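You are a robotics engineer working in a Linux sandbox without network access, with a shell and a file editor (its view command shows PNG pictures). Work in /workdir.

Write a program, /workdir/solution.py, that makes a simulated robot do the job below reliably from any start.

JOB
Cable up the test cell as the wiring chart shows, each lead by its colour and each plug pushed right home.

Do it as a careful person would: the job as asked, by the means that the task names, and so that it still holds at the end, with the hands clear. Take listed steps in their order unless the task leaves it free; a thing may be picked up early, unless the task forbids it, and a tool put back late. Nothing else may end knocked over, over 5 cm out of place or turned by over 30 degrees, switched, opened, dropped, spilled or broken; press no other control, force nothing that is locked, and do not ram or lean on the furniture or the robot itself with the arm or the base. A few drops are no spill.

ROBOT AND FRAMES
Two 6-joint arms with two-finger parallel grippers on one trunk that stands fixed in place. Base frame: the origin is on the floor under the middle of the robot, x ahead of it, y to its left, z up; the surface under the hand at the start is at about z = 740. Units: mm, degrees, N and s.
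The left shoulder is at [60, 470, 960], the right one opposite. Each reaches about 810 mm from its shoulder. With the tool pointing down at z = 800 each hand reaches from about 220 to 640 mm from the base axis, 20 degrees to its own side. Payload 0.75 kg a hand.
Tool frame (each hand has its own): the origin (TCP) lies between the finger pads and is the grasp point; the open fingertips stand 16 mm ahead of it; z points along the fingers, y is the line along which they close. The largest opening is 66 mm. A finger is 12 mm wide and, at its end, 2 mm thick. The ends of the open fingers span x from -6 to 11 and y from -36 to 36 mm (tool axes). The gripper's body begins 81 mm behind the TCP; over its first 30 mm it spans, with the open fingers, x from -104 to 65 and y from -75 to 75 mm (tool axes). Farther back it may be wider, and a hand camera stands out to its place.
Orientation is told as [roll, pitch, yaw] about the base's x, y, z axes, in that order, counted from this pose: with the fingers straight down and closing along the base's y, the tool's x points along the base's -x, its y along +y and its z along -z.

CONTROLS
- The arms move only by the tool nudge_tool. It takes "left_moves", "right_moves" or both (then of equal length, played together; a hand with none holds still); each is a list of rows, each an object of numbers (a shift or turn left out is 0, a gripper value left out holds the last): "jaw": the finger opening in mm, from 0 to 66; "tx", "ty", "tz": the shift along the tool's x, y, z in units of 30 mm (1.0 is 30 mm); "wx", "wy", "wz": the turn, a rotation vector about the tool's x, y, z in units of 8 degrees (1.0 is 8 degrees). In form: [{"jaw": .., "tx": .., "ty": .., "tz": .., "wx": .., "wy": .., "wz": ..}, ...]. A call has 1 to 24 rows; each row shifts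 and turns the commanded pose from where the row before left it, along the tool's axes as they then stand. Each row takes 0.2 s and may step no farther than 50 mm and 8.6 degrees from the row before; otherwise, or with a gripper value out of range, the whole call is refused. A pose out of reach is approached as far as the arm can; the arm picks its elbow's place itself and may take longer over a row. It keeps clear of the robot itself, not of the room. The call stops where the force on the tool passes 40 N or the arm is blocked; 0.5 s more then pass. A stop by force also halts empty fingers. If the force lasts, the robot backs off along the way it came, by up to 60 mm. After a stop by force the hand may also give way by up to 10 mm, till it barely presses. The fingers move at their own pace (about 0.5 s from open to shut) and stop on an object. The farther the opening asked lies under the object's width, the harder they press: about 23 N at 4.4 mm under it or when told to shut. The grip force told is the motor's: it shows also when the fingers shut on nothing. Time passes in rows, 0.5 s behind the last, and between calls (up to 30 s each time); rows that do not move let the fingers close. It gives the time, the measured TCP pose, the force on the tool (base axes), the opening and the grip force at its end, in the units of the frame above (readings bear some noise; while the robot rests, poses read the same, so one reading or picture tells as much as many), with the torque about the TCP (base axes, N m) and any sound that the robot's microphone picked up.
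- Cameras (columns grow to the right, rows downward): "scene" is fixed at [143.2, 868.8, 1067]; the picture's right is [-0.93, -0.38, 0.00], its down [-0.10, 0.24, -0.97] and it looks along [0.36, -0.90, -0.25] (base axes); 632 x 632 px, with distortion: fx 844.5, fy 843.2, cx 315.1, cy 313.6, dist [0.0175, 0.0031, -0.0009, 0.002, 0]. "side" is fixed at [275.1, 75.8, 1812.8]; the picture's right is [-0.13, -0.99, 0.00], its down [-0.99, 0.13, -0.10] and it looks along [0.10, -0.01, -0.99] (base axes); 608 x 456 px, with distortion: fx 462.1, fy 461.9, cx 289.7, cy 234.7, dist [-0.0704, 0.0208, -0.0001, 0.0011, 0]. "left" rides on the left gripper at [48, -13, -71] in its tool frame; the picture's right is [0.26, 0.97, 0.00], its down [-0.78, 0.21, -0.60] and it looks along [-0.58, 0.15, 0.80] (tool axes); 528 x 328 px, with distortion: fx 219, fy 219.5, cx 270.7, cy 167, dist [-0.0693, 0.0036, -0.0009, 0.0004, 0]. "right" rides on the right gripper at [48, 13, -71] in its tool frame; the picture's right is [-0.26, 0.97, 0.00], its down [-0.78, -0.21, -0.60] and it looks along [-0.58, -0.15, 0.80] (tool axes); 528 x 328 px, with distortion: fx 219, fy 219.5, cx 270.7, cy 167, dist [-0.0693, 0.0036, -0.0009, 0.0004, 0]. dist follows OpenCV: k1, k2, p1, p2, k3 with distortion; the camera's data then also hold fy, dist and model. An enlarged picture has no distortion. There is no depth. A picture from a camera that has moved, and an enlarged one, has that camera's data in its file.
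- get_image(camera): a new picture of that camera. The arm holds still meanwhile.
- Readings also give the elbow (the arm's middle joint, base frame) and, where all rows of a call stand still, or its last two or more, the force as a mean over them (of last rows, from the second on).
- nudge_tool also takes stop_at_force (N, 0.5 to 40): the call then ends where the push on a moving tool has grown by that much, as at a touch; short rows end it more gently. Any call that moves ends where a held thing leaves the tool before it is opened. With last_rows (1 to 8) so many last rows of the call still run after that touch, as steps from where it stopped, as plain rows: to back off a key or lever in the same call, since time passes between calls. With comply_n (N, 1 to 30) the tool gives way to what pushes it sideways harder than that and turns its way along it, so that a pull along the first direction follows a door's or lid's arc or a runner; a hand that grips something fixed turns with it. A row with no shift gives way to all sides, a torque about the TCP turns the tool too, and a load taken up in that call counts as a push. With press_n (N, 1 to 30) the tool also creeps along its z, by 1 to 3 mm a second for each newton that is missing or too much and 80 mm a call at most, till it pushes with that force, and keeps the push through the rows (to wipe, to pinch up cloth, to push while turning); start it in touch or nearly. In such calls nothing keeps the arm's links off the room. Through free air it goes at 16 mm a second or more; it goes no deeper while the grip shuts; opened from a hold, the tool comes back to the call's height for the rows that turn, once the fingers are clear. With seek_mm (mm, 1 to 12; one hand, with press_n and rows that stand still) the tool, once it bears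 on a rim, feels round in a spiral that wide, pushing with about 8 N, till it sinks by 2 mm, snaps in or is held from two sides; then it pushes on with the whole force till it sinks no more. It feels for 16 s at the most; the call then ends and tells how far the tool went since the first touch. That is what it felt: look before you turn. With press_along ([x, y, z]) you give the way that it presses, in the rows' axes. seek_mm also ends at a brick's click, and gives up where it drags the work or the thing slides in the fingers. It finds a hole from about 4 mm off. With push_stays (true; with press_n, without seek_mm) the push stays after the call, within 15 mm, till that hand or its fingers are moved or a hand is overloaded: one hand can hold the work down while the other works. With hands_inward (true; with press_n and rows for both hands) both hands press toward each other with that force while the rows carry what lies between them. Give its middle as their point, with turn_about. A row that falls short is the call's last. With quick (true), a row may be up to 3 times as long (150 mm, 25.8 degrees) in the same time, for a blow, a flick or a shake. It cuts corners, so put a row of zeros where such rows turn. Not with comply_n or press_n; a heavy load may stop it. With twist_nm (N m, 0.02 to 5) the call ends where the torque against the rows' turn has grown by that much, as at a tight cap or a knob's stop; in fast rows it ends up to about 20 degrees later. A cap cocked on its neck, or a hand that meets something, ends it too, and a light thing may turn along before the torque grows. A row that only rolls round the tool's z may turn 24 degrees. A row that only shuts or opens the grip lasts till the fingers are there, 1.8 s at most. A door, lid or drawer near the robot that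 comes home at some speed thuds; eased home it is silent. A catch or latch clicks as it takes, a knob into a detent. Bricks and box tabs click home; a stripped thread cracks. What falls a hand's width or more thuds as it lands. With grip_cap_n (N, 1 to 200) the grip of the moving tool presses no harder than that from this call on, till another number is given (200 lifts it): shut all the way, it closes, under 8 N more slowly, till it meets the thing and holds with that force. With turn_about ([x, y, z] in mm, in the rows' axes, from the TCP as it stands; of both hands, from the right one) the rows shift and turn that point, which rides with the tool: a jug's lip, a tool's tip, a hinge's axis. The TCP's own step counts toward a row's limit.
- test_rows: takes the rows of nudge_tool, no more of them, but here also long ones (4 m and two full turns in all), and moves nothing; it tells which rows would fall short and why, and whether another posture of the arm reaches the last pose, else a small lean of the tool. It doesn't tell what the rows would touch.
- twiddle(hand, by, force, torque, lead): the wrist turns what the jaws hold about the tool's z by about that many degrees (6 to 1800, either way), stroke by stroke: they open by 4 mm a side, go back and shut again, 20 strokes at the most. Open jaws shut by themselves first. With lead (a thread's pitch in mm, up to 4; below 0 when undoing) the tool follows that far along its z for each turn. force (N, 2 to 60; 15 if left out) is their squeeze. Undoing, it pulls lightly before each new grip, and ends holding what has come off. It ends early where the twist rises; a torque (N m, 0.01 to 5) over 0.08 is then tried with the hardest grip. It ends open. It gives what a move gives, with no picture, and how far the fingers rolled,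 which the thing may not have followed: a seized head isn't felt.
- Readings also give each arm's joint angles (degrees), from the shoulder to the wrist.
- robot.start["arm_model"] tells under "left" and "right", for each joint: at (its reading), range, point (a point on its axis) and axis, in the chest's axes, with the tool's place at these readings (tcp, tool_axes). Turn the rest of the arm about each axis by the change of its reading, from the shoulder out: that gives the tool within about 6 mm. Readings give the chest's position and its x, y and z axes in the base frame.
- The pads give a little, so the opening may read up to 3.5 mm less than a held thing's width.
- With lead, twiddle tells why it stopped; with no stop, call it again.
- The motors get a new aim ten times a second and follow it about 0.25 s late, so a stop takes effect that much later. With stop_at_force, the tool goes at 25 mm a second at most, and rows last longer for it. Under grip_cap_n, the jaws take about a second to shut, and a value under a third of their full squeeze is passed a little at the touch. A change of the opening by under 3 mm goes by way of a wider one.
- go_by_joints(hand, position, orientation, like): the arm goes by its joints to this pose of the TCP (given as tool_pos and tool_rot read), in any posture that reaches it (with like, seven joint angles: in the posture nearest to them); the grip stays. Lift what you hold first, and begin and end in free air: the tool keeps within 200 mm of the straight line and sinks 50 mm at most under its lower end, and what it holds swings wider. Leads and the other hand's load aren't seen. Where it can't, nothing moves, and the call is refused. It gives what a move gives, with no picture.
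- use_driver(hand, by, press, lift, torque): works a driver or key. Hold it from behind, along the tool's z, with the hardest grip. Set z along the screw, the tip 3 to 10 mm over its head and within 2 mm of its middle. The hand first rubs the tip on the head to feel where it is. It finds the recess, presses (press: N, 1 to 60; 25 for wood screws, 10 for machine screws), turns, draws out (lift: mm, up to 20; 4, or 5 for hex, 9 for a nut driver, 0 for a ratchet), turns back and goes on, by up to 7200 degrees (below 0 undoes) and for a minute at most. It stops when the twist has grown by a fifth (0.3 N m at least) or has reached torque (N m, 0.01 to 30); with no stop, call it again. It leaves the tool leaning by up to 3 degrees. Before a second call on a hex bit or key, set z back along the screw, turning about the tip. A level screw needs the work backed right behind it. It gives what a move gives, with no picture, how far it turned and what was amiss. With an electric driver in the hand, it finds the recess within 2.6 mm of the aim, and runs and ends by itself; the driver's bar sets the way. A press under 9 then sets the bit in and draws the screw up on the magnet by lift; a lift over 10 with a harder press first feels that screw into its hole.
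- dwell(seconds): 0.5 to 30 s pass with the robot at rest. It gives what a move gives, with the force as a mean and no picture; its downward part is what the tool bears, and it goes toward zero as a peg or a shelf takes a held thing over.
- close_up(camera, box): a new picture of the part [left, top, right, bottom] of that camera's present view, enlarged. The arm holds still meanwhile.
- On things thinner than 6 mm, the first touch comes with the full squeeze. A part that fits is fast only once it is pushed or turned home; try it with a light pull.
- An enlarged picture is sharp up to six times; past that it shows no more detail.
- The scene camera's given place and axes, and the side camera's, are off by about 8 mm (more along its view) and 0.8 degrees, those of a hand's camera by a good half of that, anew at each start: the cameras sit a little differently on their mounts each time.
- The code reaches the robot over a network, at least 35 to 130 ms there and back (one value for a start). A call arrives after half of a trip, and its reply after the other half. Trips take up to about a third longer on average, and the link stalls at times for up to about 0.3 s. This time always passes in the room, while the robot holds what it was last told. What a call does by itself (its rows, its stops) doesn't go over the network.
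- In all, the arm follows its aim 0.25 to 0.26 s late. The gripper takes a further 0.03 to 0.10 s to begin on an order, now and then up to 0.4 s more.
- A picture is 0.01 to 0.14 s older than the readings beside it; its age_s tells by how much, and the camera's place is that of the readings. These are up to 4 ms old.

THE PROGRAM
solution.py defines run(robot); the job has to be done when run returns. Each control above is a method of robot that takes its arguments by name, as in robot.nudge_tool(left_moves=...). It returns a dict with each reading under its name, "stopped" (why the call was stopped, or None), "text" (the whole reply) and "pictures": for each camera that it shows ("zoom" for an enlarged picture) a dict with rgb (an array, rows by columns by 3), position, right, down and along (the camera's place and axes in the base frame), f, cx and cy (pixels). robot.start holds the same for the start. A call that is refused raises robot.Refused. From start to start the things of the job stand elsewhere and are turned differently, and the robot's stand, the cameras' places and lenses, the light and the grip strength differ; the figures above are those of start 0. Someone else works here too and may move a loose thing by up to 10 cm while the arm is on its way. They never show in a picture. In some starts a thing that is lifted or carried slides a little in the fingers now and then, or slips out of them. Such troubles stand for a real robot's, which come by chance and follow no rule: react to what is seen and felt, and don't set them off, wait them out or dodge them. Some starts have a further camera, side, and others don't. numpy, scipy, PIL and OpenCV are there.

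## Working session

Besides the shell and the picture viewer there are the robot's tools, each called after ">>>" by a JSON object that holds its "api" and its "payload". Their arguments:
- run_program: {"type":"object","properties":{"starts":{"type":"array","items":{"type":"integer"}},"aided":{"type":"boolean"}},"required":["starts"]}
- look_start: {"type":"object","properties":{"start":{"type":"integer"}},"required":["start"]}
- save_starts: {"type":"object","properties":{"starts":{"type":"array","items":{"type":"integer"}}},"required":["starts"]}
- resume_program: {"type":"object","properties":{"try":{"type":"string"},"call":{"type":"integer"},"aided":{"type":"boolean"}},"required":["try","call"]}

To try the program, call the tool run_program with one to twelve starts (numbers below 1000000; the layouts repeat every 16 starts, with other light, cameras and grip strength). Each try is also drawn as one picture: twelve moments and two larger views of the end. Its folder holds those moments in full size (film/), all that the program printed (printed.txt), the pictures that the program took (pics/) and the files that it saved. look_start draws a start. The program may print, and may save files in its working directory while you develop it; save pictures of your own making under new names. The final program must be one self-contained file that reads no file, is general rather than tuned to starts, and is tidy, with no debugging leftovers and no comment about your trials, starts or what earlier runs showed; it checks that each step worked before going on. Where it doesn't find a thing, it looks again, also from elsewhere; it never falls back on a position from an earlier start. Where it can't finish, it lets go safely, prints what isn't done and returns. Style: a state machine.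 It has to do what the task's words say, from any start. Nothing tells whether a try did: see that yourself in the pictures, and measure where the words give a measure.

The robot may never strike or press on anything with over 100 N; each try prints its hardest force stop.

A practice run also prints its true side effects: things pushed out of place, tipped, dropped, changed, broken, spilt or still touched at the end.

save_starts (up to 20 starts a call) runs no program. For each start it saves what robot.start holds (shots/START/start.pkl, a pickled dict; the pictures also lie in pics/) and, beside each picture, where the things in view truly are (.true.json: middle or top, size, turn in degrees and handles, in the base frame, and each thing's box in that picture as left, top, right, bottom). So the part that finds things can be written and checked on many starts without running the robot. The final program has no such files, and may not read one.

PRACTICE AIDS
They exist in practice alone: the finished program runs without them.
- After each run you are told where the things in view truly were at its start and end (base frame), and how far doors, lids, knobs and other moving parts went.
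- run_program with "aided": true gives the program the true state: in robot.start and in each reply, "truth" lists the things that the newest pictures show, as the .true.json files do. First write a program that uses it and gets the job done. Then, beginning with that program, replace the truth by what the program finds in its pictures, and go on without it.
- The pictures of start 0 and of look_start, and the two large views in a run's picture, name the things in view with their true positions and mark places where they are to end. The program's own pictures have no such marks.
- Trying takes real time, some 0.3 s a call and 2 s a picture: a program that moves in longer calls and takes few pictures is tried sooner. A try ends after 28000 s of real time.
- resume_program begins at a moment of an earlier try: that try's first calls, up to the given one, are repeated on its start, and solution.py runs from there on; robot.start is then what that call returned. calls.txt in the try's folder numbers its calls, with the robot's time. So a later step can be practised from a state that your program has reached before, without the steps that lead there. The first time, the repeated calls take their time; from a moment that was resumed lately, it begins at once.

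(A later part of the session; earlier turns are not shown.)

```bash
cd /workdir && cat p_face.py p_plug.py
```

```text
# ---------------------------------------------------------------------------------------------
# Device fronts: drawn from their lettering and found by matching that drawing
# ---------------------------------------------------------------------------------------------

# Advance, left edge and right edge of each capital, in hundredths of the letter height.
PLAIN = {"A": (97, 0, 97), "B": (97, 12, 89), "C": (105, 7, 99), "E": (97, 12, 91), "G": (113, 7, 102),
         "H": (105, 12, 93), "I": (40, 13, 27), "K": (97, 12, 95), "L": (81, 12, 76), "M": (121, 12, 109),
         "N": (105, 12, 93), "O": (113, 7, 106), "P": (97, 12, 89), "R": (105, 12, 98), "S": (97, 7, 90),
         "T": (89, 3, 85), "W": (137, 1, 137), " ": (40, 0, 0)}
BOLD = {"A": (105, 4, 101), "B": (105, 10, 98), "E": (97, 10, 91), "L": (89, 10, 84), "N": (105, 10, 95),
        "O": (113, 6, 107), "P": (97, 10, 92), "S": (97, 4, 91), "T": (89, 2, 87), "U": (105, 9, 96),
        "1": (81, 9, 55), "2": (81, 5, 75)}
KERNING = {"TA": -11, "AT": -11, "TO": -3, "P ": -3, "L ": -5}
SOCKET_SIZE = {"round": (9.95, 9.95), "usb": (13.9, 6.28), "lan": (13.3, 8.63), "spare": (13.6, 9.71)}
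SOCKET_RIM = 0.8
DRAWN = 12  # pixels per mm of a drawing


def letter_mask(letter, width, height, stroke):
    """A capital of that size in pixels, 0 to 1."""
    thin = np.zeros((400, 400), np.uint8)
    cv2.putText(thin, letter, (40, 300), cv2.FONT_HERSHEY_SIMPLEX, 10, 255, 1)
    rows, cols = np.nonzero(thin)
    line = np.ones((round(height), round(width)), np.uint8)
    edge = (stroke - 1) / 2
    cols = edge + (cols - cols.min()) / max(np.ptp(cols), 1) * (line.shape[1] - stroke)
    rows = edge + (rows - rows.min()) / np.ptp(rows) * (line.shape[0] - stroke)
    line[rows.round().astype(int), cols.round().astype(int)] = 0
    return np.clip(stroke / 2 + 0.5 - cv2.distanceTransform(line, cv2.DIST_L2, 5), 0, 1)


class Front:
    """The front of a device. Its frame: x into the device, y left, z up, origin in the middle at socket height.

    shades: grey of the housing and of the print. words: (text, font, middle y, base line z, height).
    sockets: name -> (y, kind).
    """

    def __init__(self, width, shades, words, sockets):
        self.width, self.sockets = width, sockets
        self.half = np.array([width / 2, 36.0])
        self.drawing = np.full(np.round(2 * DRAWN * self.half[::-1]).astype(int), shades[0], np.float32)
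        self.marks = []  # (y, z, half width, half height) of the pieces that are matched one by one
        for word in words:
            self._write(*word, shades[1])
        for y, kind in sockets.values():
            self._draw_socket(y, kind)
        self.marks = np.array(self.marks)

    def _paint(self, mask, y, z, shade):
        middle = (self.half - (y, z)) * DRAWN - np.array(mask.shape[::-1]) / 2
        cover = cv2.warpAffine(mask.astype(np.float32), np.c_[np.eye(2), middle], self.drawing.shape[::-1])
        self.drawing += cover * (shade - self.drawing)

    def _write(self, text, font, y, z, height, shade):
        steps = [font[c][0] + KERNING.get(text[i:i + 2], 0) for i, c in enumerate(text)]
        starts = np.cumsum([0] + steps[:-1]) - sum(steps) / 2
        stroke = (0.2 if font is BOLD else 0.125) * height
        for letter, start in zip(text, starts):
            left, right = (start + np.array(font[letter][1:])) * height / 100
            if right > left:
                place = (y - (left + right) / 2, z + height / 2)
                self._paint(letter_mask(letter, *(DRAWN * np.array([right - left, height, stroke]))), *place, shade)
                self.marks.append((*place, max(right - left, 0.6 * height) / 2 + 0.8, height / 2 + 1.0))

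    def _draw_socket(self, y, kind):
        width, height = SOCKET_SIZE[kind]
        u, v = np.abs(np.mgrid[-150:151, -150:151][::-1]) / DRAWN
        outside = np.hypot(u, v) - width / 2 if kind == "round" else np.maximum(u - width / 2, v - height / 2)
        self._paint(np.clip(0.5 - (outside - SOCKET_RIM / 2) * DRAWN, 0, 1), y, 0, 140)
        self._paint(np.clip(0.5 - (outside + SOCKET_RIM / 2) * DRAWN, 0, 1), y, 0, 25)
        for side in (-1, 1):
            for level in (-1, 1):
                self.marks.append((y + side * width / 3, level * height / 3, width / 6 + 1.5, height / 6 + 1.5))

    def outline(self):
        return box_corners([0], [-self.half[0], self.half[0]], [-self.half[1], self.half[1]])

    def _scaled(self, scale, blur):
        """The drawing at that many pixels per mm, with its middle pixel on the origin."""
        soft = cv2.GaussianBlur(self.drawing, (0, 0), blur * DRAWN)
        reach = np.floor(self.half * scale).astype(int)
        back = np.c_[np.eye(2) * DRAWN / scale, (self.half - reach / scale) * DRAWN - 0.5]
        return cv2.warpAffine(soft, back, 2 * reach + 1, flags=cv2.WARP_INVERSE_MAP | cv2.INTER_LINEAR,
                              borderMode=cv2.BORDER_REPLICATE), reach

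    @staticmethod
    def _head_on(picture, grey, T, scale, reach):
        """An enlarged picture, redrawn as a head-on view of the plane of a front at T."""
        local = inverse(picture.pose) @ T
        grid = np.array([[-1 / scale, 0, reach[0] / scale], [0, -1 / scale, reach[1] / scale], [0, 0, 1]])
        return cv2.warpPerspective(grey, picture.K @ local[:3, 1:] @ grid, 2 * np.asarray(reach) + 1,
                                   flags=cv2.WARP_INVERSE_MAP | cv2.INTER_LINEAR, borderMode=cv2.BORDER_REPLICATE)

    def search(self, picture, guess, slack, headings=(0,)):
        """The best match of the whole front within slack (mm along x, y, z) of the guess, and its score."""
        def detail(image):
            image = np.log(image + 15)
            return cv2.GaussianBlur(image, (0, 0), 0.8) - cv2.GaussianBlur(image, (0, 0), 4)

        drawing, reach = self._scaled(1, 0.5)
        drawing = detail(drawing)[4:-4, 4:-4]
        margin = np.array(slack[1:], int)
        distance = np.linalg.norm(guess[:3, 3] - picture.eye)
        grey = cv2.GaussianBlur(picture.grey, (0, 0), max(0.3, 0.4 * picture.f / distance))
        steps = int(np.ceil(slack[0] / (0.035 * distance)))
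        best = (-1, guess)
        for depth in np.linspace(-slack[0], slack[0], 2 * steps + 1):
            for heading in headings:
                for roll in (-6, -3, 0, 3, 6):
                    T = guess @ pose((depth, 0, 0), (0, 0, heading)) @ pose(turn=(roll, 0, 0))
                    view = detail(self._head_on(picture, grey, T, 1, reach - 4 + margin))
                    _, score, _, at = cv2.minMaxLoc(cv2.matchTemplate(view, drawing, cv2.TM_CCOEFF_NORMED))
                    if score > best[0]:
                        best = (score, T @ pose((0, *(margin - at))))
        return best[1], best[0]

    def match(self, picture, T, slack, hiders):
        """The marks that show within slack mm of where T puts them: their numbers and their pixels."""
        sharpness = picture.f / np.linalg.norm(T[:3, 3] - picture.eye)
        scale = min(1.3 * sharpness, 6.0, 25 / slack)
        blur = max(0.7 / scale, 0.06 * slack)
        drawing, reach = self._scaled(scale, np.hypot(blur, 0.6 / sharpness))
        room = int(np.ceil(slack * scale)) + 1
        grey = cv2.GaussianBlur(picture.grey, (0, 0), blur * sharpness)
        view = self._head_on(picture, grey, T, scale, reach + room)
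        shown = np.ones(len(self.marks), bool)
        for corner in ((-1, -1), (-1, 1), (1, -1), (1, 1)):
            points = carry(T, np.c_[np.zeros(len(shown)), self.marks[:, :2] + 0.7 * self.marks[:, 2:] * corner])
            shown &= picture.shows(points, hiders)
        numbers, places = [], []
        for n in np.nonzero(shown)[0]:
            mark = self.marks[n]
            low = np.maximum(np.round(reach - (mark[:2] + mark[2:]) * scale), 0).astype(int)
            high = np.minimum(np.round(reach - (mark[:2] - mark[2:]) * scale), 2 * reach).astype(int) + 1
            piece = drawing[low[1]:high[1], low[0]:high[0]]
            around = view[low[1]:high[1] + 2 * room, low[0]:high[0] + 2 * room]
            scores = cv2.matchTemplate(around, piece, cv2.TM_CCOEFF_NORMED)
            _, score, _, (col, row) = cv2.minMaxLoc(scores)
            if score < 0.72 or not (0 < col < 2 * room and 0 < row < 2 * room):
                continue
            if around[row:row + piece.shape[0], col:col + piece.shape[1]].std() < 0.15 * piece.std():
                continue
            shift = (col + peak_offset(*scores[row, col - 1:col + 2]), row + peak_offset(*scores[row - 1:row + 2, col]))
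            numbers.append(n)
            places.append((0, *(mark[:2] - (np.array(shift) - room) / scale)))
        return np.array(numbers, int), picture.project(carry(T, np.reshape(places, (-1, 3))))

    def refine(self, picture, guess, spread, slacks=(4, 2, 1, 0.7), hiders=(), about=0.0):
        """The pose that fits the marks in the picture, and the marks that agree with it.

        The guess is held with that spread about the point of the front at y = about.
        """
        T = guess
        pivot = pose((0, about, 0))
        noise = np.hypot(0.08 * picture.f / np.linalg.norm((guess @ pivot)[:3, 3] - picture.eye), 0.15)
        for slack in slacks:
            numbers, pixels = self.match(picture, T, slack, hiders)
            if len(numbers) < 3:
                return guess, numbers[:0]
            points = np.c_[np.zeros(len(numbers)), self.marks[numbers, :2] - (about, 0)]

            def errors(P):
                return (picture.project(carry(P, points)) - pixels).ravel() / noise

            T = fit_pose(errors, T @ pivot, guess @ pivot, spread)[0] @ inverse(pivot)
        return T, numbers[np.hypot(*errors(T @ pivot).reshape(-1, 2).T) < 3.5]

# ---------------------------------------------------------------------------------------------
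# Plugs and fingers: a few convex parts whose outline is fitted to a picture
# ---------------------------------------------------------------------------------------------


def tint(picture, colour):
    """How strongly each pixel shows that colour."""
    if colour == "black":
        return -40 * np.log(picture.rgb.max(2).astype(np.float32) + 10)
    mix = {"red": (1, -1, 0), "green": (-1, 1, 0), "yellow": (0.3, 0.7, -1), "white": (0.3, 0.4, 0.3)}[colour]
    return picture.rgb.astype(np.float32) @ np.array(mix, np.float32)


def colour_share(rgb, shown, colour):
    """How much each pixel of a view of the table is of a lead's colour, 0 to 1."""
    grey = rgb.mean(2)
    lit = shown & (grey > 0.6 * np.percentile(grey[shown], 75))
    r, g, b = np.moveaxis(rgb / np.median(rgb[lit], 0), 2, 0)
    if colour == "white":
        table = cv2.medianBlur(np.where(lit, np.clip(100 * g, 0, 255), 100).astype(np.uint8), 51) / 100
        share = (np.minimum(np.minimum(r, g), b) / table - 1.06) / 0.14
    else:
        excess, full = {"red": (r - 1.3 * g, 0.25), "green": (g - np.maximum(r, b), 0.17),
                        "yellow": (np.minimum(r, g) - b, 0.2)}[colour]
        share = (excess / (r + g + b + 0.15) / full - 0.15) / 0.85
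    return (np.clip(share, 0, 1) * shown).astype(np.float32)


class Solid:
    """A convex part, given by its corners."""

    def __init__(self, corners):
        self.corners = np.array(corners, float)
        self.planes = np.unique(ConvexHull(self.corners).equations.round(5), axis=0)

    def meets(self, eye, points, reach=1.0, margin=0.0):
        """Which rays from the eye meet the part before they are reach times as long as the way to the points."""
        room = margin - (self.planes[:, :3] @ eye + self.planes[:, 3])
        rate = (points - eye) @ self.planes[:, :3].T
        cross = room / np.where(np.abs(rate) < 1e-9, 1e-9, rate)
        enter = np.where(rate < 0, cross, 0).max(1)
        leave = np.where(rate >= 0, cross, reach).min(1)
        return enter < np.minimum(leave, reach)

    def outline(self, eye, spacing):
        """Points along the part's silhouette as seen from the eye, and the silhouette's direction there."""
        sight = self.corners.mean(0) - eye
        across = np.linalg.svd(sight[None])[2][1:]
        rays = self.corners - eye
        flat = rays @ across.T / (rays @ sight)[:, None] * (sight @ sight)
        order = cv2.convexHull(flat.astype(np.float32), returnPoints=False)[:, 0]
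        order = np.r_[order, order[0]]
        run = np.r_[0, np.cumsum(np.linalg.norm(np.diff(flat[order], axis=0), axis=1))]
        marks = np.arange(spacing / 2, run[-1], spacing)
        side = np.searchsorted(run, marks) - 1
        ways = np.diff(self.corners[order], axis=0)[side]
        points = self.corners[order][side] + ways * ((marks - run[side]) / np.diff(run)[side])[:, None]
        return points, ways / np.linalg.norm(ways, axis=1, keepdims=True)


class OtherLeads:
    """The leads of other colours in a picture, as things that hide a plug near the pose T."""

    def __init__(self, picture, colour, T):
        self.picture = picture
        sharpness = picture.f / np.linalg.norm(T[:3, 3] - picture.eye)
        rgb = cv2.resize(picture.rgb, None, fx=1.5 / sharpness, fy=1.5 / sharpness, interpolation=cv2.INTER_AREA)
        shares = [colour_share(rgb.astype(np.float32) + 4, np.ones(rgb.shape[:2], bool), other)
                  for other in ("red", "green", "yellow", "white") if other != colour]
        cover = cv2.morphologyEx(np.max(shares, 0), cv2.MORPH_OPEN, np.ones((3, 3)))
        self.cover = cv2.resize(cv2.dilate(cover, cv2.getStructuringElement(cv2.MORPH_ELLIPSE, (5, 5))), picture.size)

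    def meets(self, eye, points, margin=0.0):
        return self.picture.sample(self.cover, self.picture.project(points)[None])[0] > 0.45


def prism(section, back, front, bevel=0.0):
    """A prism along x over the corners (y, z) of a section, its edges rounded off."""
    section = np.array(section, float)
    if not bevel:
        return Solid([(x, *p) for x in (back, front) for p in section])
    core = section * (1 - bevel / np.abs(section).max(0))
    ball = [(np.sin(a), np.cos(a) * np.cos(b), np.cos(a) * np.sin(b))
            for a in np.radians([-90, -45, 0, 45, 90]) for b in np.radians(np.arange(0, 360, 30))]
    points = np.array([(x, *p) for x in (back + bevel, front - bevel) for p in core])
    points = np.unique((points[:, None] + bevel * np.array(ball)).reshape(-1, 3).round(6), axis=0)
    return Solid(points[ConvexHull(points).vertices])


def oblong(width, height):
    return [(y * width / 2, z * height / 2) for y in (-1, 1) for z in (-1, 1)]


def polygon(radius, sides):
    angles = 2 * np.pi * np.arange(sides) / sides
    return radius * np.c_[np.sin(angles), np.cos(angles)]


class Shape:
    """A thing of one colour. Its kinds tell their outline: points, directions, inner points, which are coloured."""

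    colour = None

    def outline(self, eye):
        raise NotImplementedError

    def edges(self, picture, T, slack, hiders=()):
        """The picture's edges within slack mm of the outline at T: model points, pixels, normals and noise."""
        eye = carry(inverse(T), picture.eye)
        outline = self.outline(eye)
        shown = picture.shows(carry(T, outline[0]), hiders)
        points, ways, inner, coloured = (column[shown] for column in outline)
        pixels = picture.project(carry(T, points))
        if not shown.any():
            return points, pixels, pixels, np.zeros(0), 0
        sharpness = picture.f / np.linalg.norm(eye)
        along = picture.project(carry(T, points + 0.1 * ways)) - pixels
        along /= np.maximum(np.linalg.norm(along, axis=1, keepdims=True), 1e-9)
        normals = along[:, ::-1] * (1, -1)
        normals *= np.sign(((pixels - picture.project(carry(T, inner))) * normals).sum(1))[:, None]
        step = max(0.5, slack * sharpness / 24)
        count = int(np.ceil(max(slack * sharpness, 2.0) / step))
        offsets = np.arange(-count - 2, count + 3) * step
        grid = pixels[:, None] + offsets[:, None] * normals[:, None]
        blur = max(0.7, step)
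        slopes = []
        for image in (tint(picture, self.colour), picture.grey):
            image = cv2.GaussianBlur(image, (0, 0), blur)
            profile = sum(picture.sample(image, grid + k * along[:, None]) for k in (-blur, 0, blur)) / 3
            slopes.append((profile[:, :-2] - profile[:, 2:]) / (2 * step) * blur)
        slope = np.where(coloured[:, None], slopes[0], np.abs(slopes[1]))
        middle = slope[:, 1:-1]
        peaks = np.where((middle >= slope[:, :-2]) & (middle > slope[:, 2:]), middle, 0)
        best = (peaks * (1 - 0.5 * (offsets[2:-2] / offsets[-2]) ** 2)).argmax(1)
        rows = np.arange(len(best))
        strength = peaks[rows, best]
        shift = offsets[2 + best] + step * peak_offset(*(slope[rows, best + k] for k in range(3)))
        good = strength > 1.5
        noise = np.hypot(0.07 * sharpness, 0.3 + 3 / np.maximum(strength, 1)) * np.where(coloured, 1, 2)
        return points[good], (pixels + shift[:, None] * normals)[good], normals[good], noise[good], len(points)

    def refine(self, picture, guess, spread, slacks=(4, 3, 2, 1, 0.6), hiders=(), prior=None):
        """The pose whose outline fits the picture, and the share of the outline that lies on an edge."""
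        T = guess
        for slack in slacks:
            points, pixels, normals, noise, count = self.edges(picture, T, slack, hiders)
            if len(points) < 12:
                return guess, 0.0

            def errors(P):
                return ((picture.project(carry(P, points)) - pixels) * normals).sum(1) / noise

            T = fit_pose(errors, T, guess if prior is None else prior, spread, 4)[0]
        return T, (np.abs(errors(T)) < 2.5).sum() / count


class Fingers(Shape):
    """The two fingers at an opening, in the tool's frame."""

    colour = "black"

    def __init__(self, gap):
        self.parts = [Solid([(x, side * (gap / 2 + y), 16 - back) for back in (0, 60)
                             for x in (8.5 + 0.198 * back, -1.43 - 0.364 * back)
                             for y in (0.103 * back, 1.72 + 0.448 * back)]) for side in (-1, 1)]

    def outline(self, eye):
        points, ways = (np.concatenate(column) for column in zip(*(part.outline(eye, 1.0) for part in self.parts)))
        inner = np.array([part.corners.mean(0) for part in self.parts])[(points[:, 1] > 0).astype(int)]
        ends = points[:, 2] > -12
        return points[ends], ways[ends], inner[ends], ends[ends]

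    def at(self, T):
        return [Solid(carry(T, part.corners)) for part in self.parts]


class Plug(Shape):
    """A plug. Its frame: x toward the nose, z up as it lies, origin on the shoulder behind the nose."""

    LENGTH = 28  # of the body, from the shoulder back
    GRIP = -18  # where the fingers take it

    def __init__(self, colour, width, height, nose, collar=0):
        self.colour, self.width, self.height = colour, width, height
        self.nose_length, self.collar = nose[0], collar
        self.round = len(nose) == 2
        section = polygon(1, 6) * (width / np.sqrt(3), height / 2) if self.round else oblong(width, height)
        end = -self.LENGTH - 10
        self.coloured = [prism(section, -self.LENGTH, -collar, 0.65 if self.round else 1.85),
                         Solid([(x, *p) for x, r in ((-self.LENGTH, 4.45), (end, 2.95)) for p in polygon(r, 20)])]
        self.bare = [prism(polygon(nose[1] / 2, 20) if self.round else oblong(*nose[1:]), 0, nose[0])]
        if collar:
            self.bare.append(prism(section, -collar, 0))
        self.cord = prism(polygon(3.55, 8), end - 25, end + 0.5)

    def outline(self, eye):
        found = []
        for part in self.coloured + self.bare:
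            points, ways = part.outline(eye, 0.7)
            shown = np.ones(len(points), bool)
            for other in self.coloured + self.bare + [self.cord]:
                if other is part:
                    continue
                if part in self.coloured and other in self.bare:
                    shown &= ~other.meets(eye, points, 0.999, -0.3)
                else:
                    shown &= ~other.meets(eye, points, 3.0, 0.3 if part in self.coloured or other in self.bare else 0.6)
            found.append((points[shown], ways[shown], np.tile(part.corners.mean(0), (shown.sum(), 1)),
                          np.full(shown.sum(), part in self.coloured)))
        return [np.concatenate(column) for column in zip(*found)]

    def corners(self):
        return box_corners([-self.LENGTH - 10, self.nose_length], [-self.width / 2, self.width / 2],
                           [-self.height / 2, self.height / 2])

    def at(self, T):
        return [Solid(carry(T, part.corners)) for part in self.coloured + self.bare + [self.cord]]

    def _pattern(self, heading):
        """A filter that answers to the plug as seen from above, at one pixel per mm about its grip."""
        cells = box_corners(range(-38, 39), range(-38, 39), [0])
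        x, y = carry(pose((self.GRIP, 0, 0), (0, 0, -heading)), cells)[:, :2].T
        y, half, front = np.abs(y), self.width / 2, -self.collar
        body = (x < front - 1) & (x > 1 - self.LENGTH) & (y < half - 1)
        cord = (x < -self.LENGTH) & (x > -self.LENGTH - 18) & (y < 2.5)
        flanks = (x < front) & (x > -self.LENGTH) & (y > half + 3) & (y < half + 6)
        flanks |= (x < -self.LENGTH - 5) & (x > -self.LENGTH - 14) & (y > 6) & (y < 10)
        ahead = (x > front + 4) & (x < front + 20) & (y < half)
        pattern = body / body.sum() + 0.3 * cord / cord.sum() - 0.6 * flanks / flanks.sum() - 0.4 * ahead / ahead.sum()
        return pattern.reshape(77, 77).astype(np.float32)

    def sightings(self, picture, frame, xs, ys):
        """Likely poses of such plugs on the table, over these ranges of x and y in a level frame: (pose, score)."""
        xs, ys = np.arange(*xs), np.arange(*ys)
        level = TABLE + self.height / 2 - frame[2, 3]
        points = carry(frame, np.stack(np.meshgrid(xs, ys, [level], indexing="ij"), -1).reshape(-1, 3))
        shown = picture.shows(points).reshape(len(xs), len(ys))
        if shown.mean() < 0.02:
            return []
        rgb = picture.sample(picture.rgb, picture.project(points).reshape(len(xs), len(ys), 2))
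        share = colour_share(rgb.astype(np.float32) + 4, shown, self.colour)
        headings = np.arange(-180, 180, 10)
        answers = np.array([cv2.filter2D(share, -1, self._pattern(h), borderType=cv2.BORDER_CONSTANT) for h in headings])
        best = answers.max(0)
        found = []
        while best.max() > 0.75 and len(found) < 5:
            i, j = np.unravel_index(best.argmax(), best.shape)
            grip = frame @ pose((xs[i], ys[j], level), (0, 0, headings[answers[:, i, j].argmax()]))
            found.append((grip @ pose((-self.GRIP, 0, 0)), float(best[i, j])))
            best[np.hypot(xs[:, None] - xs[i], ys - ys[j]) < 20] = 0
        return found
```

```bash
cd /workdir && cat p_hand.py
```

```text
# ---------------------------------------------------------------------------------------------
# A hand: moving it in spite of the joints' friction, and looking through its camera
# ---------------------------------------------------------------------------------------------

FINGERS_DOWN = np.diag([-1.0, 1.0, -1.0, 1.0])
STILL = {"tx": 0.0}


def tool_pose(place, tilt, heading):
    """The tool's pose with the fingers tilted forward from straight down by that many degrees."""
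    return pose(place, (0, 0, heading)) @ pose(turn=(0, -tilt, 0)) @ FINGERS_DOWN


def gap_between(start, end):
    """The shift and the turn from one pose to another, along the base axes."""
    return np.r_[end[:3, 3] - start[:3, 3], turn_of(end @ inverse(start))]


def moved(T, gap):
    result = pose(turn=gap[3:]) @ T
    result[:3, 3] = T[:3, 3] + gap[:3]
    return result


def shifted(T, shift):
    return pose(shift) @ T


class Arm:
    """The kinematics of an arm. Joint angles are in degrees, without the joint that doesn't turn."""

    # Within these angles the arm is neither stretched nor near a stop, and its wrist is well bent.
    EASY = np.array([(-150, 150), (-80, 57), (52, 160), (-70, 70), (24, 110), (-150, 150)]).T
    STIFFNESS = np.array([3.0, 4.6, 5.5, 1.2, 2.0, 1.2])  # N m per degree

    def __init__(self, model, chest):
        self.turning = np.any(model["axis"], axis=1)
        self.points, self.axes, self.rest, self.range = (np.array(model[key], float)[self.turning]
                                                         for key in ("point", "axis", "at", "range"))
        self.chest = chest
        self.end = pose(model["tcp"], Rotation.from_matrix(np.transpose(model["tool_axes"])).as_rotvec(degrees=True))

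    def at(self, joints, tip=(0, 0, 0)):
        """The tool's pose, and how a point of it moves and turns with each joint."""
        T, points, axes = self.chest, [], []
        for point, axis, angle in zip(self.points, self.axes, joints - self.rest):
            points.append(carry(T, point))
            axes.append(T[:3, :3] @ axis)
            T = T @ pose(point, axis * angle) @ pose(-point)
        T = T @ self.end
        return T, np.c_[np.radians(np.cross(axes, carry(T, tip) - points)), axes].T

    def posture(self, goal, joints):
        """The angles near the given ones that bring the tool to the goal, or as near as they can."""
        for _ in range(30):
            T, J = self.at(joints)
            turns = np.linalg.solve(J.T @ J + 0.002 * np.eye(6), J.T @ gap_between(T, goal))
            joints = np.clip(joints + turns / max(1, np.abs(turns).max() / 15), *self.range.T)
            if np.abs(turns).max() < 0.005:
                break
        return joints

    def strain(self, goal):
        """By how many degrees the posture for a goal lies outside the easy range; large if there is none."""
        joints = self.posture(goal, self.rest)
        short = np.linalg.norm(gap_between(self.at(joints)[0], goal))
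        return np.linalg.norm((joints - np.clip(joints, *self.EASY)) * (1, 1, 0.5, 0.3, 0.6, 1)) + short


class Lag:
    """How far each joint stays behind its command: sag + play * the way it last turned. A Kalman filter."""

    def __init__(self):
        self.state = np.array([(0, 0.12), (-0.85, 0.62), (-0.35, 0.45), (0, 0.22), (0, 0.2), (0, 0.2)])
        self.variance = np.tile(np.diag([0.2, 0.15]) ** 2, (6, 1, 1))

    def expected(self, ways):
        return self.state[:, 0] + ways * self.state[:, 1]

    def learn(self, ways, lags, turned):
        """Take in the lags after a move that turned the joints by so many degrees at most."""
        self.variance += np.diag([0.03 + 0.004 * turned, 0.02 + 0.002 * turned]) ** 2
        surprises = lags - self.expected(ways)
        for joint in np.nonzero(ways * (np.abs(surprises) < 0.8))[0]:
            row = np.array([1, ways[joint]])
            spread = self.variance[joint] @ row
            gain = spread / (row @ spread + ((0.05 if joint < 3 else 0.1) + 0.004 * turned) ** 2)
            self.state[joint] += gain * surprises[joint]
            self.variance[joint] -= np.outer(gain, spread)
        self.state[:, 1] = np.clip(self.state[:, 1], 0.03, 1.2)


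class Hand:
    """One arm with its gripper and camera.

    read: the tool's pose as the motors tell it. aim: the pose last commanded. tool: where the tool is taken to be.
    """

    def __init__(self, robot, side):
        self.robot, self.side = robot, side
        self.out = 1 if side == "left" else -1
        chest = pose(robot.start["chest position"])
        chest[:3, :3] = np.transpose(robot.start["chest axes"])
        self.arm = Arm(robot.start["arm_model"][side], chest)
        self.lag = Lag()
        self.ways = np.zeros(6)  # the way each joint last turned
        self.snaps = 0  # how many were heard
        self.take(robot.start)
        self.lose_aim()
        self.skew = np.eye(4)  # from the read pose to the true one
        self.camera = Picture(robot.start["pictures"][side])
        self.told_mount = self.mount = inverse(self.read) @ self.camera.pose
        self.fronts = {}  # where this hand has seen each device's front

    def take(self, reply):
        self.reply = reply
        turn = Rotation.from_euler("xyz", reply[f"{self.side}_tool_rot"], degrees=True).as_rotvec(degrees=True)
        self.read = pose(reply[f"{self.side}_tool_pos"], turn) @ FINGERS_DOWN
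        self.joints = self.arm.posture(self.read, np.array(reply[f"{self.side}_joint angles"])[self.arm.turning])
        self.force = np.array(reply[f"{self.side}_contact_force"], float)
        self.gap = reply[f"{self.side}_finger_gap"]
        self.snaps += sum(line.startswith("heard") and ("snap" in line or "click" in line)
                          for line in reply["text"].splitlines())

    @property
    def tool(self):
        return self.read @ self.skew

    @property
    def hiders(self):
        return Fingers(self.gap).at(self.tool)

    def strain(self, target):
        return self.arm.strain(target @ inverse(self.skew))

    def lose_aim(self):
        """The robot has changed its command by itself: guess it till it can be set anew."""
        self.aim = self.arm.at(self.joints + self.lag.expected(self.ways))[0]
        self.aim_known = False

    def set_aim(self, aim, joints):
        """Command a pose outright, by way of the joints. False if that was refused or stopped."""
        like = np.zeros(len(self.arm.turning))
        like[self.arm.turning] = joints
        turn = Rotation.from_matrix((aim @ FINGERS_DOWN)[:3, :3]).as_euler("xyz", degrees=True)
        try:
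            self.take(self.robot.go_by_joints(hand=self.side, position=aim[:3, 3].tolist(), orientation=turn.tolist(),
                                              like=like.tolist()))
        except self.robot.Refused:
            return False
        self.aim, self.aim_known = aim, True
        if self.reply["stopped"]:
            self.lose_aim()
        return self.aim_known

    def swing(self, target):
        """Go to a pose through free air by the joints, whatever the posture is now."""
        joints = self.arm.posture(target @ inverse(self.skew), self.arm.rest)
        self.ways = np.sign(joints - self.joints)
        return self.set_aim(self.arm.at(joints + self.lag.expected(self.ways))[0], joints)

    def send(self, rows, **options):
        """Play rows. False if they were stopped or fell short."""
        self.take(self.robot.nudge_tool(**{f"{self.side}_moves": rows}, **options))
        if self.reply["stopped"] or "out of reach" in self.reply["text"]:
            self.lose_aim()
            return False
        return True

    def follow(self, legs, jaw=None):
        """Lead the aim straight through some (pose, most mm a row), easing in and out."""
        path = [self.aim]
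        for end, pace in legs:
            start = path[-1]
            gap = gap_between(start, end)
            count = int(np.ceil(1.57 * max(np.linalg.norm(gap[:3]) / pace, np.linalg.norm(gap[3:]) / min(7, pace / 3))))
            path += [moved(start, gap * np.sin(np.pi / 2 * (k + 1) / count) ** 2) for k in range(count)]
        steps = [twist_of(inverse(a) @ b) / (30, 30, 30, 8, 8, 8) for a, b in zip(path, path[1:])]
        rows = [dict(zip(("tx", "ty", "tz", "wx", "wy", "wz"), step.tolist())) for step in steps] + [STILL]
        if jaw is not None:
            rows[0] = dict(rows[0], jaw=jaw)
        self.aim = path[-1]
        return all(self.send(rows[first:first + 24]) for first in range(0, len(rows), 24))

    def turn_joints(self, joints, ways, pace, jaw=None):
        """Take up the slack, then move to a posture, leading each joint by as much as its friction holds it back."""
        before = self.joints
        lags = np.where(ways != 0, self.lag.expected(ways), self.arm.posture(self.aim, before) - before)
        arrived = self.follow([(self.arm.at(before + lags)[0], 25), (self.arm.at(joints + lags)[0], pace)], jaw)
        went = self.joints - before
        turned = ways * (went * ways > 0.06)
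        self.ways = np.where(ways != 0, ways, self.ways)
        if self.aim_known:
            self.lag.learn(turned, self.arm.posture(self.aim, self.joints) - self.joints, np.abs(went[:3]).max())
        else:
            self.set_aim(self.aim, self.joints)
        return arrived

    def step(self, target, pace=30, jaw=None):
        """One straight move to the target. False if it was stopped."""
        goal = target @ inverse(self.skew)
        joints = self.arm.posture(goal, self.joints)
        gap = gap_between(self.read, goal)
        shortly_before = self.arm.posture(moved(goal, -gap * min(1, 25 / max(np.linalg.norm(gap[:3]), 1))), joints)
        ending = joints - shortly_before
        return self.turn_joints(joints, np.sign(ending) * (np.abs(joints - self.joints) > 0.04), pace, jaw)

    def advance(self, target, tip, way):
        """A short move along a way that brings a point of the tool onto its mark and turns no joint back."""
        J = self.arm.at(self.joints, tip)[1]
        rates = np.linalg.lstsq(J, np.r_[way, 0, 0, 0], rcond=1e-3)[0]
        ways = np.where((np.abs(rates) * np.linalg.norm(J[:3], axis=0) > 0.1) | (self.ways == 0), np.sign(rates), self.ways)
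        weights = np.diag([5.0, 5, 5, 1.5, 1.5, 1.5])
        weights[:3, :3] -= 3.5 * np.outer(way, way)
        turns = nnls(weights @ J * ways, weights @ gap_between(self.tool @ pose(tip), target @ pose(tip)))[0]
        return self.turn_joints(self.joints + ways * turns, ways, 4)

    def go(self, target, within=10.0, pace=30, jaw=None, steps=3):
        """Move till the tool is within so many mm of the target. False if it was stopped or stays far off."""
        for _ in range(steps):
            if not self.step(target, pace, jaw):
                return False
            miss = gap_between(self.tool, target)
            if np.linalg.norm(miss[:3]) < within and np.linalg.norm(miss[3:]) < within + 0.5:
                return True
            pace, jaw = min(pace, 4 + np.linalg.norm(miss[:3]) / 3), None
        return np.linalg.norm(miss[:3]) < within + 5

    def bear(self, target, tip, force, ways):
        """Aim at the target with each joint wound up so that, held there, the tip pushes with just that force."""
        joints = self.arm.posture(target @ inverse(self.skew), self.joints)
        load = np.degrees(self.arm.at(joints, tip)[1][:3]).T @ force / 1000 / self.arm.STIFFNESS
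        return self.follow([(self.arm.at(joints + self.lag.expected(ways) + load)[0], 6)])

    def set_jaw(self, jaw):
        self.send([{"jaw": jaw}, STILL, STILL])

    def look(self, points=None, margin=8.0):
        """An enlarged picture round the points with a margin in mm, or the whole view, taken at rest."""
        for _ in range(3):
            self.camera.pose = self.tool @ self.mount
            box = np.r_[0, 0, self.camera.size]
            if points is not None:
                pixels = self.camera.project(points)
                room = margin * self.camera.f / np.linalg.norm(np.mean(points, 0) - self.camera.eye)
                low = np.clip(pixels.min(0) - room, 0, self.camera.size - 40)
                box = np.r_[low, np.clip(pixels.max(0) + room, low + 40, self.camera.size)]
            picture = Picture(self.robot.close_up(camera=self.side, box=[int(edge) for edge in box])["pictures"]["zoom"])
            if np.linalg.norm(picture.eye - (self.read @ self.told_mount)[:3, 3]) < 1.5:
                break
            self.send([STILL] * 3)
        picture.pose = self.camera.pose
        return picture

    def find_fingertips(self):
        """Learn how the camera truly sits on the gripper from where it sees the fingertips."""
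        picture = self.look(carry(self.tool, box_corners([-8, 10], [-self.gap / 2, self.gap / 2], [0, 16])), 14)
        seen, share = Fingers(self.gap).refine(picture, self.tool, (6, 6, 6, 0.2, 0.2, 0.2), (12, 10, 7, 5, 3, 2, 1, 0.6))
        if share > 0.8:
            self.mount = inverse(seen) @ picture.pose
        return share > 0.8

    def calibrate(self, sightings):
        """Fit the skew to sightings of upright fronts, (name, read pose, pose from the tool); gives their poses."""
        names = sorted({name for name, _, _ in sightings})

        def places(x):
            return {name: pose((*p[:2], SOCKET_LEVEL), (0, 0, p[2])) for name, p in zip(names, x[6:].reshape(-1, 3))}

        def errors(x):
            skew, known = pose(x[:3], x[3:6]), places(x)
            misses = [twist_of(inverse(known[name]) @ read @ skew @ seen) / (2, 2, 2, 0.7, 1.5, 1.2)
                      for name, read, seen in sightings]
            return np.concatenate([x[:6] / (6, 6, 6, 4, 4, 4), *misses])

        latest = {name: read @ self.skew @ seen for name, read, seen in sightings}
        start = np.concatenate([twist_of(self.skew), *((*latest[n][:2, 3], heading_of(latest[n])) for n in names)])
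        x = least_squares(errors, start, loss="soft_l1").x
        self.skew = pose(x[:3], x[3:6])
        return places(x)
```

```bash
cd /workdir && cat p_job.py
```

```text
# ---------------------------------------------------------------------------------------------
# The job, as a state machine: each state does one step, checks it and gives the next state
# ---------------------------------------------------------------------------------------------

FINGERTIPS = pose((3.5, 0, 16))  # the middle of the fingers' ends, in the tool's frame
BRACKET = (-104, 0, -81)  # the corner of the gripper that reaches over the devices
OPENINGS = [(13, 4.5), (7, 7.0), (20, 6.0)]  # opening beyond the plug's width, fingertips' height over the table
MAX_PICKS = 10  # for a lead
MAX_PUSHES = 6  # for a pick
MAX_STRAIN = 12

# How the fingers take a plug: tilted toward its nose, swivelled about the upright, leaning aside; the tips' height.
Grip = namedtuple("Grip", "tilt swivel lean height")


def grasp_on(plug, T, grip):
    """The tool's pose for taking a plug that lies at T."""
    tips = T @ pose((plug.GRIP, 0, grip.height - plug.height / 2), (grip.lean, 0, 0))
    return tips @ tool_pose((0, 0, 0), grip.tilt, grip.swivel) @ inverse(FINGERTIPS)


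class Job:
    def __init__(self, robot):
        self.hands = {side: Hand(robot, side) for side in ("left", "right")}
        self.home = set()  # the sockets whose plug is home
        self.inspected = set()
        self.picks = Counter()  # tries at taking a plug, by colour
        self.troubles = Counter()  # steps that failed since the last plug went home, by colour
        self.last_seen = {}  # where a loose plug lay, by colour
        self.hand = self.lead = self.plug = self.socket = self.grip = None
        self.lying = None  # the pose of the plug to be taken
        self.held = None  # its pose in the tool's frame
        self.pushes = 0

    def run(self):
        state = self.choose
        while state:
            state = state()

    # -- Places -------------------------------------------------------------------------------

    @property
    def row(self):
        """The frame of the row of devices: the controller's front."""
        return self.hand.fronts["controller"]

    def in_row(self, T):
        return (inverse(self.row) @ T)[:3, 3]

    def socket_pose(self, socket):
        device, name = socket
        return self.hand.fronts[device] @ pose((0, FRONTS[device].sockets[name][0], 0))

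    def open_sockets(self, lead):
        return [socket for socket in lead.sockets if socket not in self.home]

    @property
    def tip(self):
        """The tip of the held plug, in the tool's frame."""
        return carry(self.held, (self.plug.nose_length, 0, 0))

    def nose_offset(self):
        """Where that tip is in the socket's frame."""
        return carry(inverse(self.socket_pose(self.socket)) @ self.hand.tool, self.tip)

    def before_socket(self, distance):
        """The tool's pose that holds the plug's tip so far before the socket, in line with it."""
        return self.socket_pose(self.socket) @ pose((-distance - self.plug.nose_length, 0, 0)) @ inverse(self.held)

    def best_grip(self, destination):
        """The grip that is easiest for the arm, both where the plug lies and where it goes; None if out of reach."""
        hand, plug, options = self.hand, self.plug, []
        height = OPENINGS[self.troubles[self.lead.colour] % len(OPENINGS)][1]
        for tilt in (8, 15, 22, 29):
            there = max(hand.strain(grasp_on(plug, destination @ pose((x, 0, 0)), Grip(tilt, 0, 0, height))) for x in (-45, 3))
            for swivel in (0, -12, 12, -24, 24):
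                for lean in (0, -8, 8):
                    grip = Grip(tilt, swivel, lean, height + abs(lean) / 6)
                    T = grasp_on(plug, levelled(self.lying), grip)
                    here = hand.strain(T)
                    bracket = self.in_row(T @ pose(BRACKET))
                    if here < MAX_STRAIN and (bracket[0] < -15 or bracket[2] > TALLEST + 3):
                        options.append((0.6 * here + there + (abs(tilt - 22) + abs(swivel) + 1.3 * abs(lean)) / 3, grip))
        return min(options)[1] if options else None

    # -- Moves --------------------------------------------------------------------------------

    def rise(self):
        hand = self.hand
        if hand.tool[2, 3] < SOCKET_LEVEL + 35:
            hand.step(raised(hand.tool, SOCKET_LEVEL + 55 - hand.tool[2, 3]), 20)

    def travel(self, target, jaw=None):
        """Go to a pose with the empty hand, at a height that clears the leads."""
        self.rise()
        return self.hand.go(target, 10, 35, jaw)

    def park(self):
        hand = self.hand
        if hand.tool[2, 3] < SOCKET_LEVEL + 140:
            self.travel(shifted(hand.tool, (min(400 - hand.tool[0, 3], 0), 0, SOCKET_LEVEL + 160 - hand.tool[2, 3])))
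        hand.swing(tool_pose((330, hand.out * 330, 1000), 0, 0))

    def take_up(self, lead, side):
        """Turn to a lead with that hand; the other one makes room."""
        for self.hand in self.hands.values():
            if self.hand.side != side and (self.hand.out * self.hand.tool[1, 3] < 300 or self.hand.tool[2, 3] < 950):
                self.park()
        self.hand, self.lead, self.plug = self.hands[side], lead, PLUGS[lead.colour]

    def trouble(self, what, state):
        print(f"{self.lead.colour} lead: {what}")
        self.troubles[self.lead.colour] += 1
        return state

    # -- Looks --------------------------------------------------------------------------------

    def holding(self):
        return self.plug.width - 4 < self.hand.gap < self.plug.width + 2.5

    def see_front(self, device, guess, slack):
        """Look at a whole front that lies within slack mm of the guess; its pose, or None."""
        front = FRONTS[device]
        picture = self.hand.look(carry(guess, front.outline()), slack)
        guess, _ = front.search(picture, guess, (slack, slack, slack), (-5, 0, 5))
        seen, marks = front.refine(picture, guess, (10, 10, 10, 5, 5, 8), (5, 3, 2, 1, 0.7), self.hand.hiders)
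        return seen if len(marks) > 0.4 * len(front.marks) else None

    def see_socket(self, slack):
        """Correct the pose of the socket's front by what shows of it between the fingers."""
        hand, (device, name) = self.hand, self.socket
        front, across = FRONTS[device], FRONTS[device].sockets[name][0]
        width = 32 if slack > 3 else 14
        picture = hand.look(carry(self.socket_pose(self.socket), box_corners([0], [-width, width], [-width, 30])), slack)
        slacks = [s for s in (7, 4, 2, 1, 0.7) if s <= slack]
        spread = (slack / 2,) * 3 + (0.2 * slack,) * 3
        hiders = hand.hiders + self.plug.at(hand.tool @ self.held)
        seen, marks = front.refine(picture, hand.fronts[device], spread, slacks, hiders, across)
        if len(marks) >= 3:
            hand.fronts[device] = seen
        return len(marks) >= 3

    def see_held(self):
        """Measure how the plug sits in the fingers, where it may have slid or turned."""
        hand, plug = self.hand, self.plug
        picture = hand.look(carry(hand.tool @ self.held, plug.corners()), 9)
        hiders, best = hand.hiders, (0.0, None)
        pivot = pose((plug.GRIP, 0, 0))
        for slide, lift, turn in [(0, 0, 0), (5, 0, 0), (-5, 0, 0), (0, 0, 14), (0, 0, -14), (0, -4, 0), (0, 4, 0),
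                                  (10, 0, 0), (-10, 0, 0), (0, 0, 28), (0, 0, -28)]:
            guess = hand.tool @ self.held @ pivot @ pose((slide, 0, lift), (0, turn, 0)) @ inverse(pivot)
            seen, share = plug.refine(picture, guess, (4, 0.5, 4, 2, 8, 1.5), (3, 2, 1.5, 1, 0.6), hiders)
            if share > best[0] + 0.05:
                best = (share, seen)
            if share > 0.86:
                break
        if best[0] > 0.68:
            self.held = inverse(hand.tool) @ best[1]
        return best[0] > 0.68

    def see_lying(self, reach):
        """Measure the plug on the table, which lies within reach mm of where it was last seen."""
        hand, plug = self.hand, self.plug
        picture = hand.look(carry(self.lying, plug.corners()), reach)
        guesses = [self.lying]
        if reach > 15:
            guesses = [T for T, _ in plug.sightings(picture, levelled(self.lying), (-70, 35), (-50, 50))]
            guesses.sort(key=lambda T: np.linalg.norm(T[:2, 3] - self.lying[:2, 3]))
        for guess in guesses[:2]:
            slacks = (7, 5, 3, 2, 1, 0.6) if reach > 15 else (4, 3, 2, 1, 0.6)
            hiders = hand.hiders + [OtherLeads(picture, plug.colour, guess)]
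            seen, share = plug.refine(picture, guess, (6, 6, 3, 3, 3, 8), slacks, hiders, levelled(guess))
            if share > 0.72 or (share > 0.5 and reach <= 15 and np.linalg.norm(seen[:3, 3] - guess[:3, 3]) < 4):
                self.lying = seen
                return True
        return False

    # -- States -------------------------------------------------------------------------------

    def choose(self):
        """Take up the next lead; one that gave trouble waits till the others have had their turn."""
        leads = [lead for lead in WIRING if self.open_sockets(lead) and self.picks[lead.colour] < MAX_PICKS]
        if not leads:
            return self.inspect
        lead = min(leads, key=lambda lead: self.troubles[lead.colour] // 3)
        self.take_up(lead, lead.side)
        self.picks[lead.colour] += 1
        return self.find if all(device in self.hand.fronts for device, _ in lead.sockets) else self.survey

    def survey(self):
        """Find the fingertips and the fronts of this hand's devices, and from them the arm's own error."""
        hand = self.hand
        hand.fronts = {}
        for y in (200, 260, 140):
            hand.swing(tool_pose((330, hand.out * y, 910), 0, 0))
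            hand.set_jaw(66)
            if hand.find_fingertips():
                break
        else:
            return self.trouble("the camera does not show the fingertips", self.choose)
        sightings, rough = [], {}

        def record(device, guess, slack):
            seen = self.see_front(device, guess, slack)
            if seen is not None:
                sightings.append((device, hand.read, inverse(hand.tool) @ seen))
                rough.update(hand.calibrate(sightings))
            return seen is not None

        for x, y in ((310, 40), (270, -30), (350, 120)):
            self.travel(tool_pose((x, hand.out * y, 890), 52, 0))
            ahead = pose((x + 225, 0, SOCKET_LEVEL))
            picture = hand.look(carry(ahead, box_corners([-60, 60], [-190, 190], [-40, 40])))
            guess, score = FRONTS["controller"].search(picture, ahead, (90, 130, 35), (-20, -10, 0, 10, 20))
            if score > 0.3 and record("controller", guess, 8):
                break
        else:
            return self.trouble("the controller is not to be seen", self.choose)

        devices = [device for lead in WIRING if lead.side == hand.side for device, _ in lead.sockets[1:]]
        for y, back in ((260, 170), (190, 210), (340, 190)):
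            missing = [device for device in devices if device not in rough]
            if missing:
                self.travel(rough["controller"] @ tool_pose((-back, hand.out * y, 135), 35, 0))
                picture = hand.look(carry(rough["controller"], box_corners([0], hand.out * np.array([120, 470]), [-45, 45])))
                for device in missing:
                    picture.pose = hand.tool @ hand.mount
                    beside = rough["controller"] @ pose((0, hand.out * 310, 0))
                    guess, score = FRONTS[device].search(picture, beside, (30, 160, 30), (-6, 0, 6))
                    if score > 0.4:
                        record(device, guess, 8)

        # The arm's error changes with its posture, so the last looks are taken in the posture for plugging in.
        early, near = len(sightings), set()
        for device in sorted(rough, key=lambda name: -hand.out * rough[name][1, 3]):
            middle, tilt = (hand.out * 55, 26) if device == "controller" else (0, 17)
            for back, up in ((135, 65), (90, 36)):
                self.travel(rough[device] @ tool_pose((-back, middle, up), tilt + (back - 90) / 8, 0))
                if record(device, rough[device], 16):
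                    near.add(device)
        if not all(device in near for device, _ in self.lead.sockets):
            return self.trouble("one of its devices is not to be seen", self.choose)
        hand.fronts = hand.calibrate(sightings[early:])
        return self.find

    def find(self):
        """Look over the table for the lead's loose plugs, and pair one with a socket."""
        hand, colour, sockets = self.hand, self.lead.colour, self.open_sockets(self.lead)
        between = np.mean([self.in_row(self.socket_pose(socket)) for socket in self.lead.sockets], 0) - (100, 0, 0)
        x, y = self.in_row(self.last_seen[colour])[:2] if colour in self.last_seen else between[:2]
        found = []
        for back, aside in ((0, 0), (0, 1), (0, -1), (1, 0), (1, 1), (1, -1), (0, 2), (0, -2)):
            middle = np.array([np.clip(x, -150, -110) - 110 * back, y + hand.out * 130 * aside])
            view = self.row @ tool_pose((middle[0] - 70 + 30 * back, middle[1], 170), 20 - 7 * back, 0)
            if hand.out * middle[1] > 520 or hand.strain(view) > MAX_STRAIN:
                continue
            self.travel(view, jaw=66)
            picture = hand.look(carry(self.row, box_corners(middle[0] + np.array([-100, 100]),
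                                                            middle[1] + np.array([-170, 170]), [-35])))
            for T, score in self.plug.sightings(picture, self.row, (middle[0] - 140, -8), (middle[1] - 260, middle[1] + 260)):
                if all(np.linalg.norm(T[:2, 3] - other[:2, 3]) > 30 for other, _ in found):
                    found.append((T, score))
            if sum(score > 0.93 for _, score in found) >= len(sockets):
                break
        if not found:
            self.last_seen.pop(colour, None)
            return self.trouble("no loose plug is to be seen", self.choose)

        # The outer plug goes to the device, and first unless the inner one lies in the way of its cable.
        plugs = [T for T, _ in sorted(found, key=lambda sighting: -sighting[1])[:len(sockets)]]
        plugs.sort(key=lambda T: hand.out * self.in_row(T)[1])
        first = 0
        if len(sockets) == 2:
            clear = hand.out * (self.in_row(self.socket_pose(sockets[1])) - self.in_row(plugs[0]))[1] > 45
            first = (clear + self.troubles[colour] // 2) % 2
        self.lying, self.socket = plugs[first % len(plugs)], sockets[first]
        self.last_seen[colour] = plugs[(first + 1) % len(plugs)]
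        return self.approach

    def approach(self):
        """Hover over the plug, measure it and choose the grip."""
        for _ in range(2):
            self.grip = self.best_grip(self.socket_pose(self.socket))
            if self.grip is None:
                return self.trouble("the plug lies out of reach", self.choose)
            expected = self.lying
            self.travel(raised(grasp_on(self.plug, levelled(self.lying), self.grip), 70), jaw=50)
            if not self.see_lying(32):
                return self.trouble("the plug is not where it was seen", self.choose)
            change = twist_of(inverse(expected) @ self.lying)
            if np.linalg.norm(change[:2]) < 20 and abs(change[5]) < 12:
                break
        return self.grasp

    def grasp(self):
        """Come down on the plug, looking again on the way, and shut the fingers on it."""
        hand, plug, grip = self.hand, self.plug, self.grip
        room = OPENINGS[self.troubles[self.lead.colour] % len(OPENINGS)][0] + abs(grip.swivel) / 4
        hand.go(raised(grasp_on(plug, self.lying, grip), 24), 3.0, 12, plug.width + room, 2)
        if not self.see_lying(10):
            return self.trouble("the plug is not where it was seen", self.choose)
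        hand.step(raised(grasp_on(plug, self.lying, grip), 10), 4)
        hand.step(grasp_on(plug, self.lying, grip), 3)
        for _ in range(3):
            if not self.see_lying(8):
                return self.trouble("the plug is not between the fingers", self.choose)
            miss = twist_of(inverse(hand.tool) @ grasp_on(plug, self.lying, grip))
            if np.all(np.abs(miss[:3]) < (2.5, 3.0, 1.8)):
                break
            hand.step(grasp_on(plug, self.lying, grip), 2)
        # Shutting the fingers centres the plug and squares it to them.
        square = inverse(grasp_on(plug, np.eye(4), grip._replace(swivel=0, lean=0))) @ pose((plug.GRIP, 0, 0))
        offset = twist_of(inverse(hand.tool @ square) @ self.lying @ pose((plug.GRIP, 0, 0))) * (1, 0, 1, 0, 1, 0)
        self.held = square @ pose(offset[:3], offset[3:]) @ pose((-plug.GRIP, 0, 0))
        hand.set_jaw(0)
        if not self.holding():
            return self.trouble(f"the fingers shut to {hand.gap:.0f} mm, not on the plug alone", self.let_go)
        self.pushes = 0
        return self.carry

    def carry(self):
        """Lift the plug and bring it before its socket, over the plugs that are in."""
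        hand = self.hand
        end = self.before_socket(62)
        far = abs((inverse(end) @ hand.tool)[1, 3]) > 45
        level = SOCKET_LEVEL + (40 if far else 20)
        lifted = raised(hand.tool, level - hand.tool[2, 3])
        ahead = self.in_row(lifted)[0] + (95 if far else 70)
        arrived = hand.step(shifted(lifted, -max(ahead, 0) * self.row[:3, 0]), 14)
        arrived = arrived and self.holding() and hand.step(raised(end, level - end[2, 3]), 16)
        if not self.holding():
            return self.trouble("the plug slipped out", self.let_go)
        if not arrived:
            return self.trouble("the lead is held back", self.put_down)
        return self.sight

    def sight(self):
        """From a hand's breadth before the socket, measure both the plug and the socket."""
        self.hand.go(self.before_socket(45), 4.0, 8)
        if not self.holding():
            return self.trouble("the plug slipped out", self.let_go)
        if not self.see_held():
            return self.trouble("the plug sits askew in the fingers", self.put_down)
        if not self.see_socket(7):
            return self.trouble("the socket is not to be seen", self.put_down)
        return self.align

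    def align(self):
        """Bring the plug's tip up to the socket in ever shorter steps, so that no joint has to turn back."""
        hand, way = self.hand, self.socket_pose(self.socket)[:3, 0]
        hand.step(self.before_socket(26), 4)
        self.see_socket(3)
        for distance in (14, 8, 3.5):
            hand.advance(self.before_socket(distance), self.tip, way)
            if not self.holding():
                return self.trouble("the plug slipped out", self.let_go)
            if distance == 14:
                if not self.see_held():
                    return self.trouble("the plug sits askew in the fingers", self.put_down)
                self.see_socket(2)
        return self.push

    def push(self):
        """Slide the plug in, and where it meets resistance push ever harder, straight along the socket, till it snaps."""
        hand, way = self.hand, self.socket_pose(self.socket)[:3, 0]
        self.pushes += 1
        line, snaps, force = self.before_socket(0), hand.snaps, 0.0
        for _ in range(18):
            depth = self.nose_offset()[0]
            if not hand.bear(shifted(line, (depth + 2) * way), self.tip, force * way, hand.ways) or hand.snaps > snaps:
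                break
            if self.nose_offset()[0] < depth + 1.2:
                force += 3
            if force > (7 if self.nose_offset()[0] < 3.5 else 28):
                break
        hand.bear(hand.tool, self.tip, 0 * way, 0)
        return self.release if hand.snaps > snaps else self.withdraw

    def withdraw(self):
        """Draw the plug back for another try."""
        hand = self.hand
        hand.step(shifted(hand.tool, -(self.nose_offset()[0] + 15) * self.row[:3, 0]), 4)
        if not self.holding():
            return self.trouble("the plug slipped out", self.let_go)
        if self.pushes >= MAX_PUSHES:
            return self.trouble("the plug does not go in", self.put_down)
        return self.sight

    def release(self):
        """Let go of the plug in its socket and draw the fingers off upward."""
        hand = self.hand
        hand.set_jaw(self.plug.width + 18)
        hand.step(shifted(hand.tool, -10 * self.row[:3, 0] + (0, 0, 45)), 10)
        self.home.add(self.socket)
        self.troubles[self.lead.colour] = 0
        return self.choose

    def put_down(self):
        """Lay the plug on the table, clear of the devices."""
        hand = self.hand
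        x, y, _ = self.in_row(hand.tool @ self.held)
        spot = self.row @ pose((min(x, -80), y, TABLE + self.plug.height / 2 - SOCKET_LEVEL))
        hand.step(raised(spot, 30) @ inverse(self.held), 10)
        hand.step(raised(spot, 3) @ inverse(self.held), 6)
        return self.let_go

    def let_go(self):
        self.last_seen[self.lead.colour] = self.hand.tool
        self.hand.set_jaw(self.plug.width + 16)
        return self.choose

    def inspect(self):
        return self.finish

    def finish(self):
        for self.hand in self.hands.values():
            self.park()
        for lead in WIRING:
            for device, name in self.open_sockets(lead):
                print(f"Not done: the {lead.colour} lead is not home in socket {name} of the {device}.")
        return None


def run(robot):
    Job(robot).run()
```

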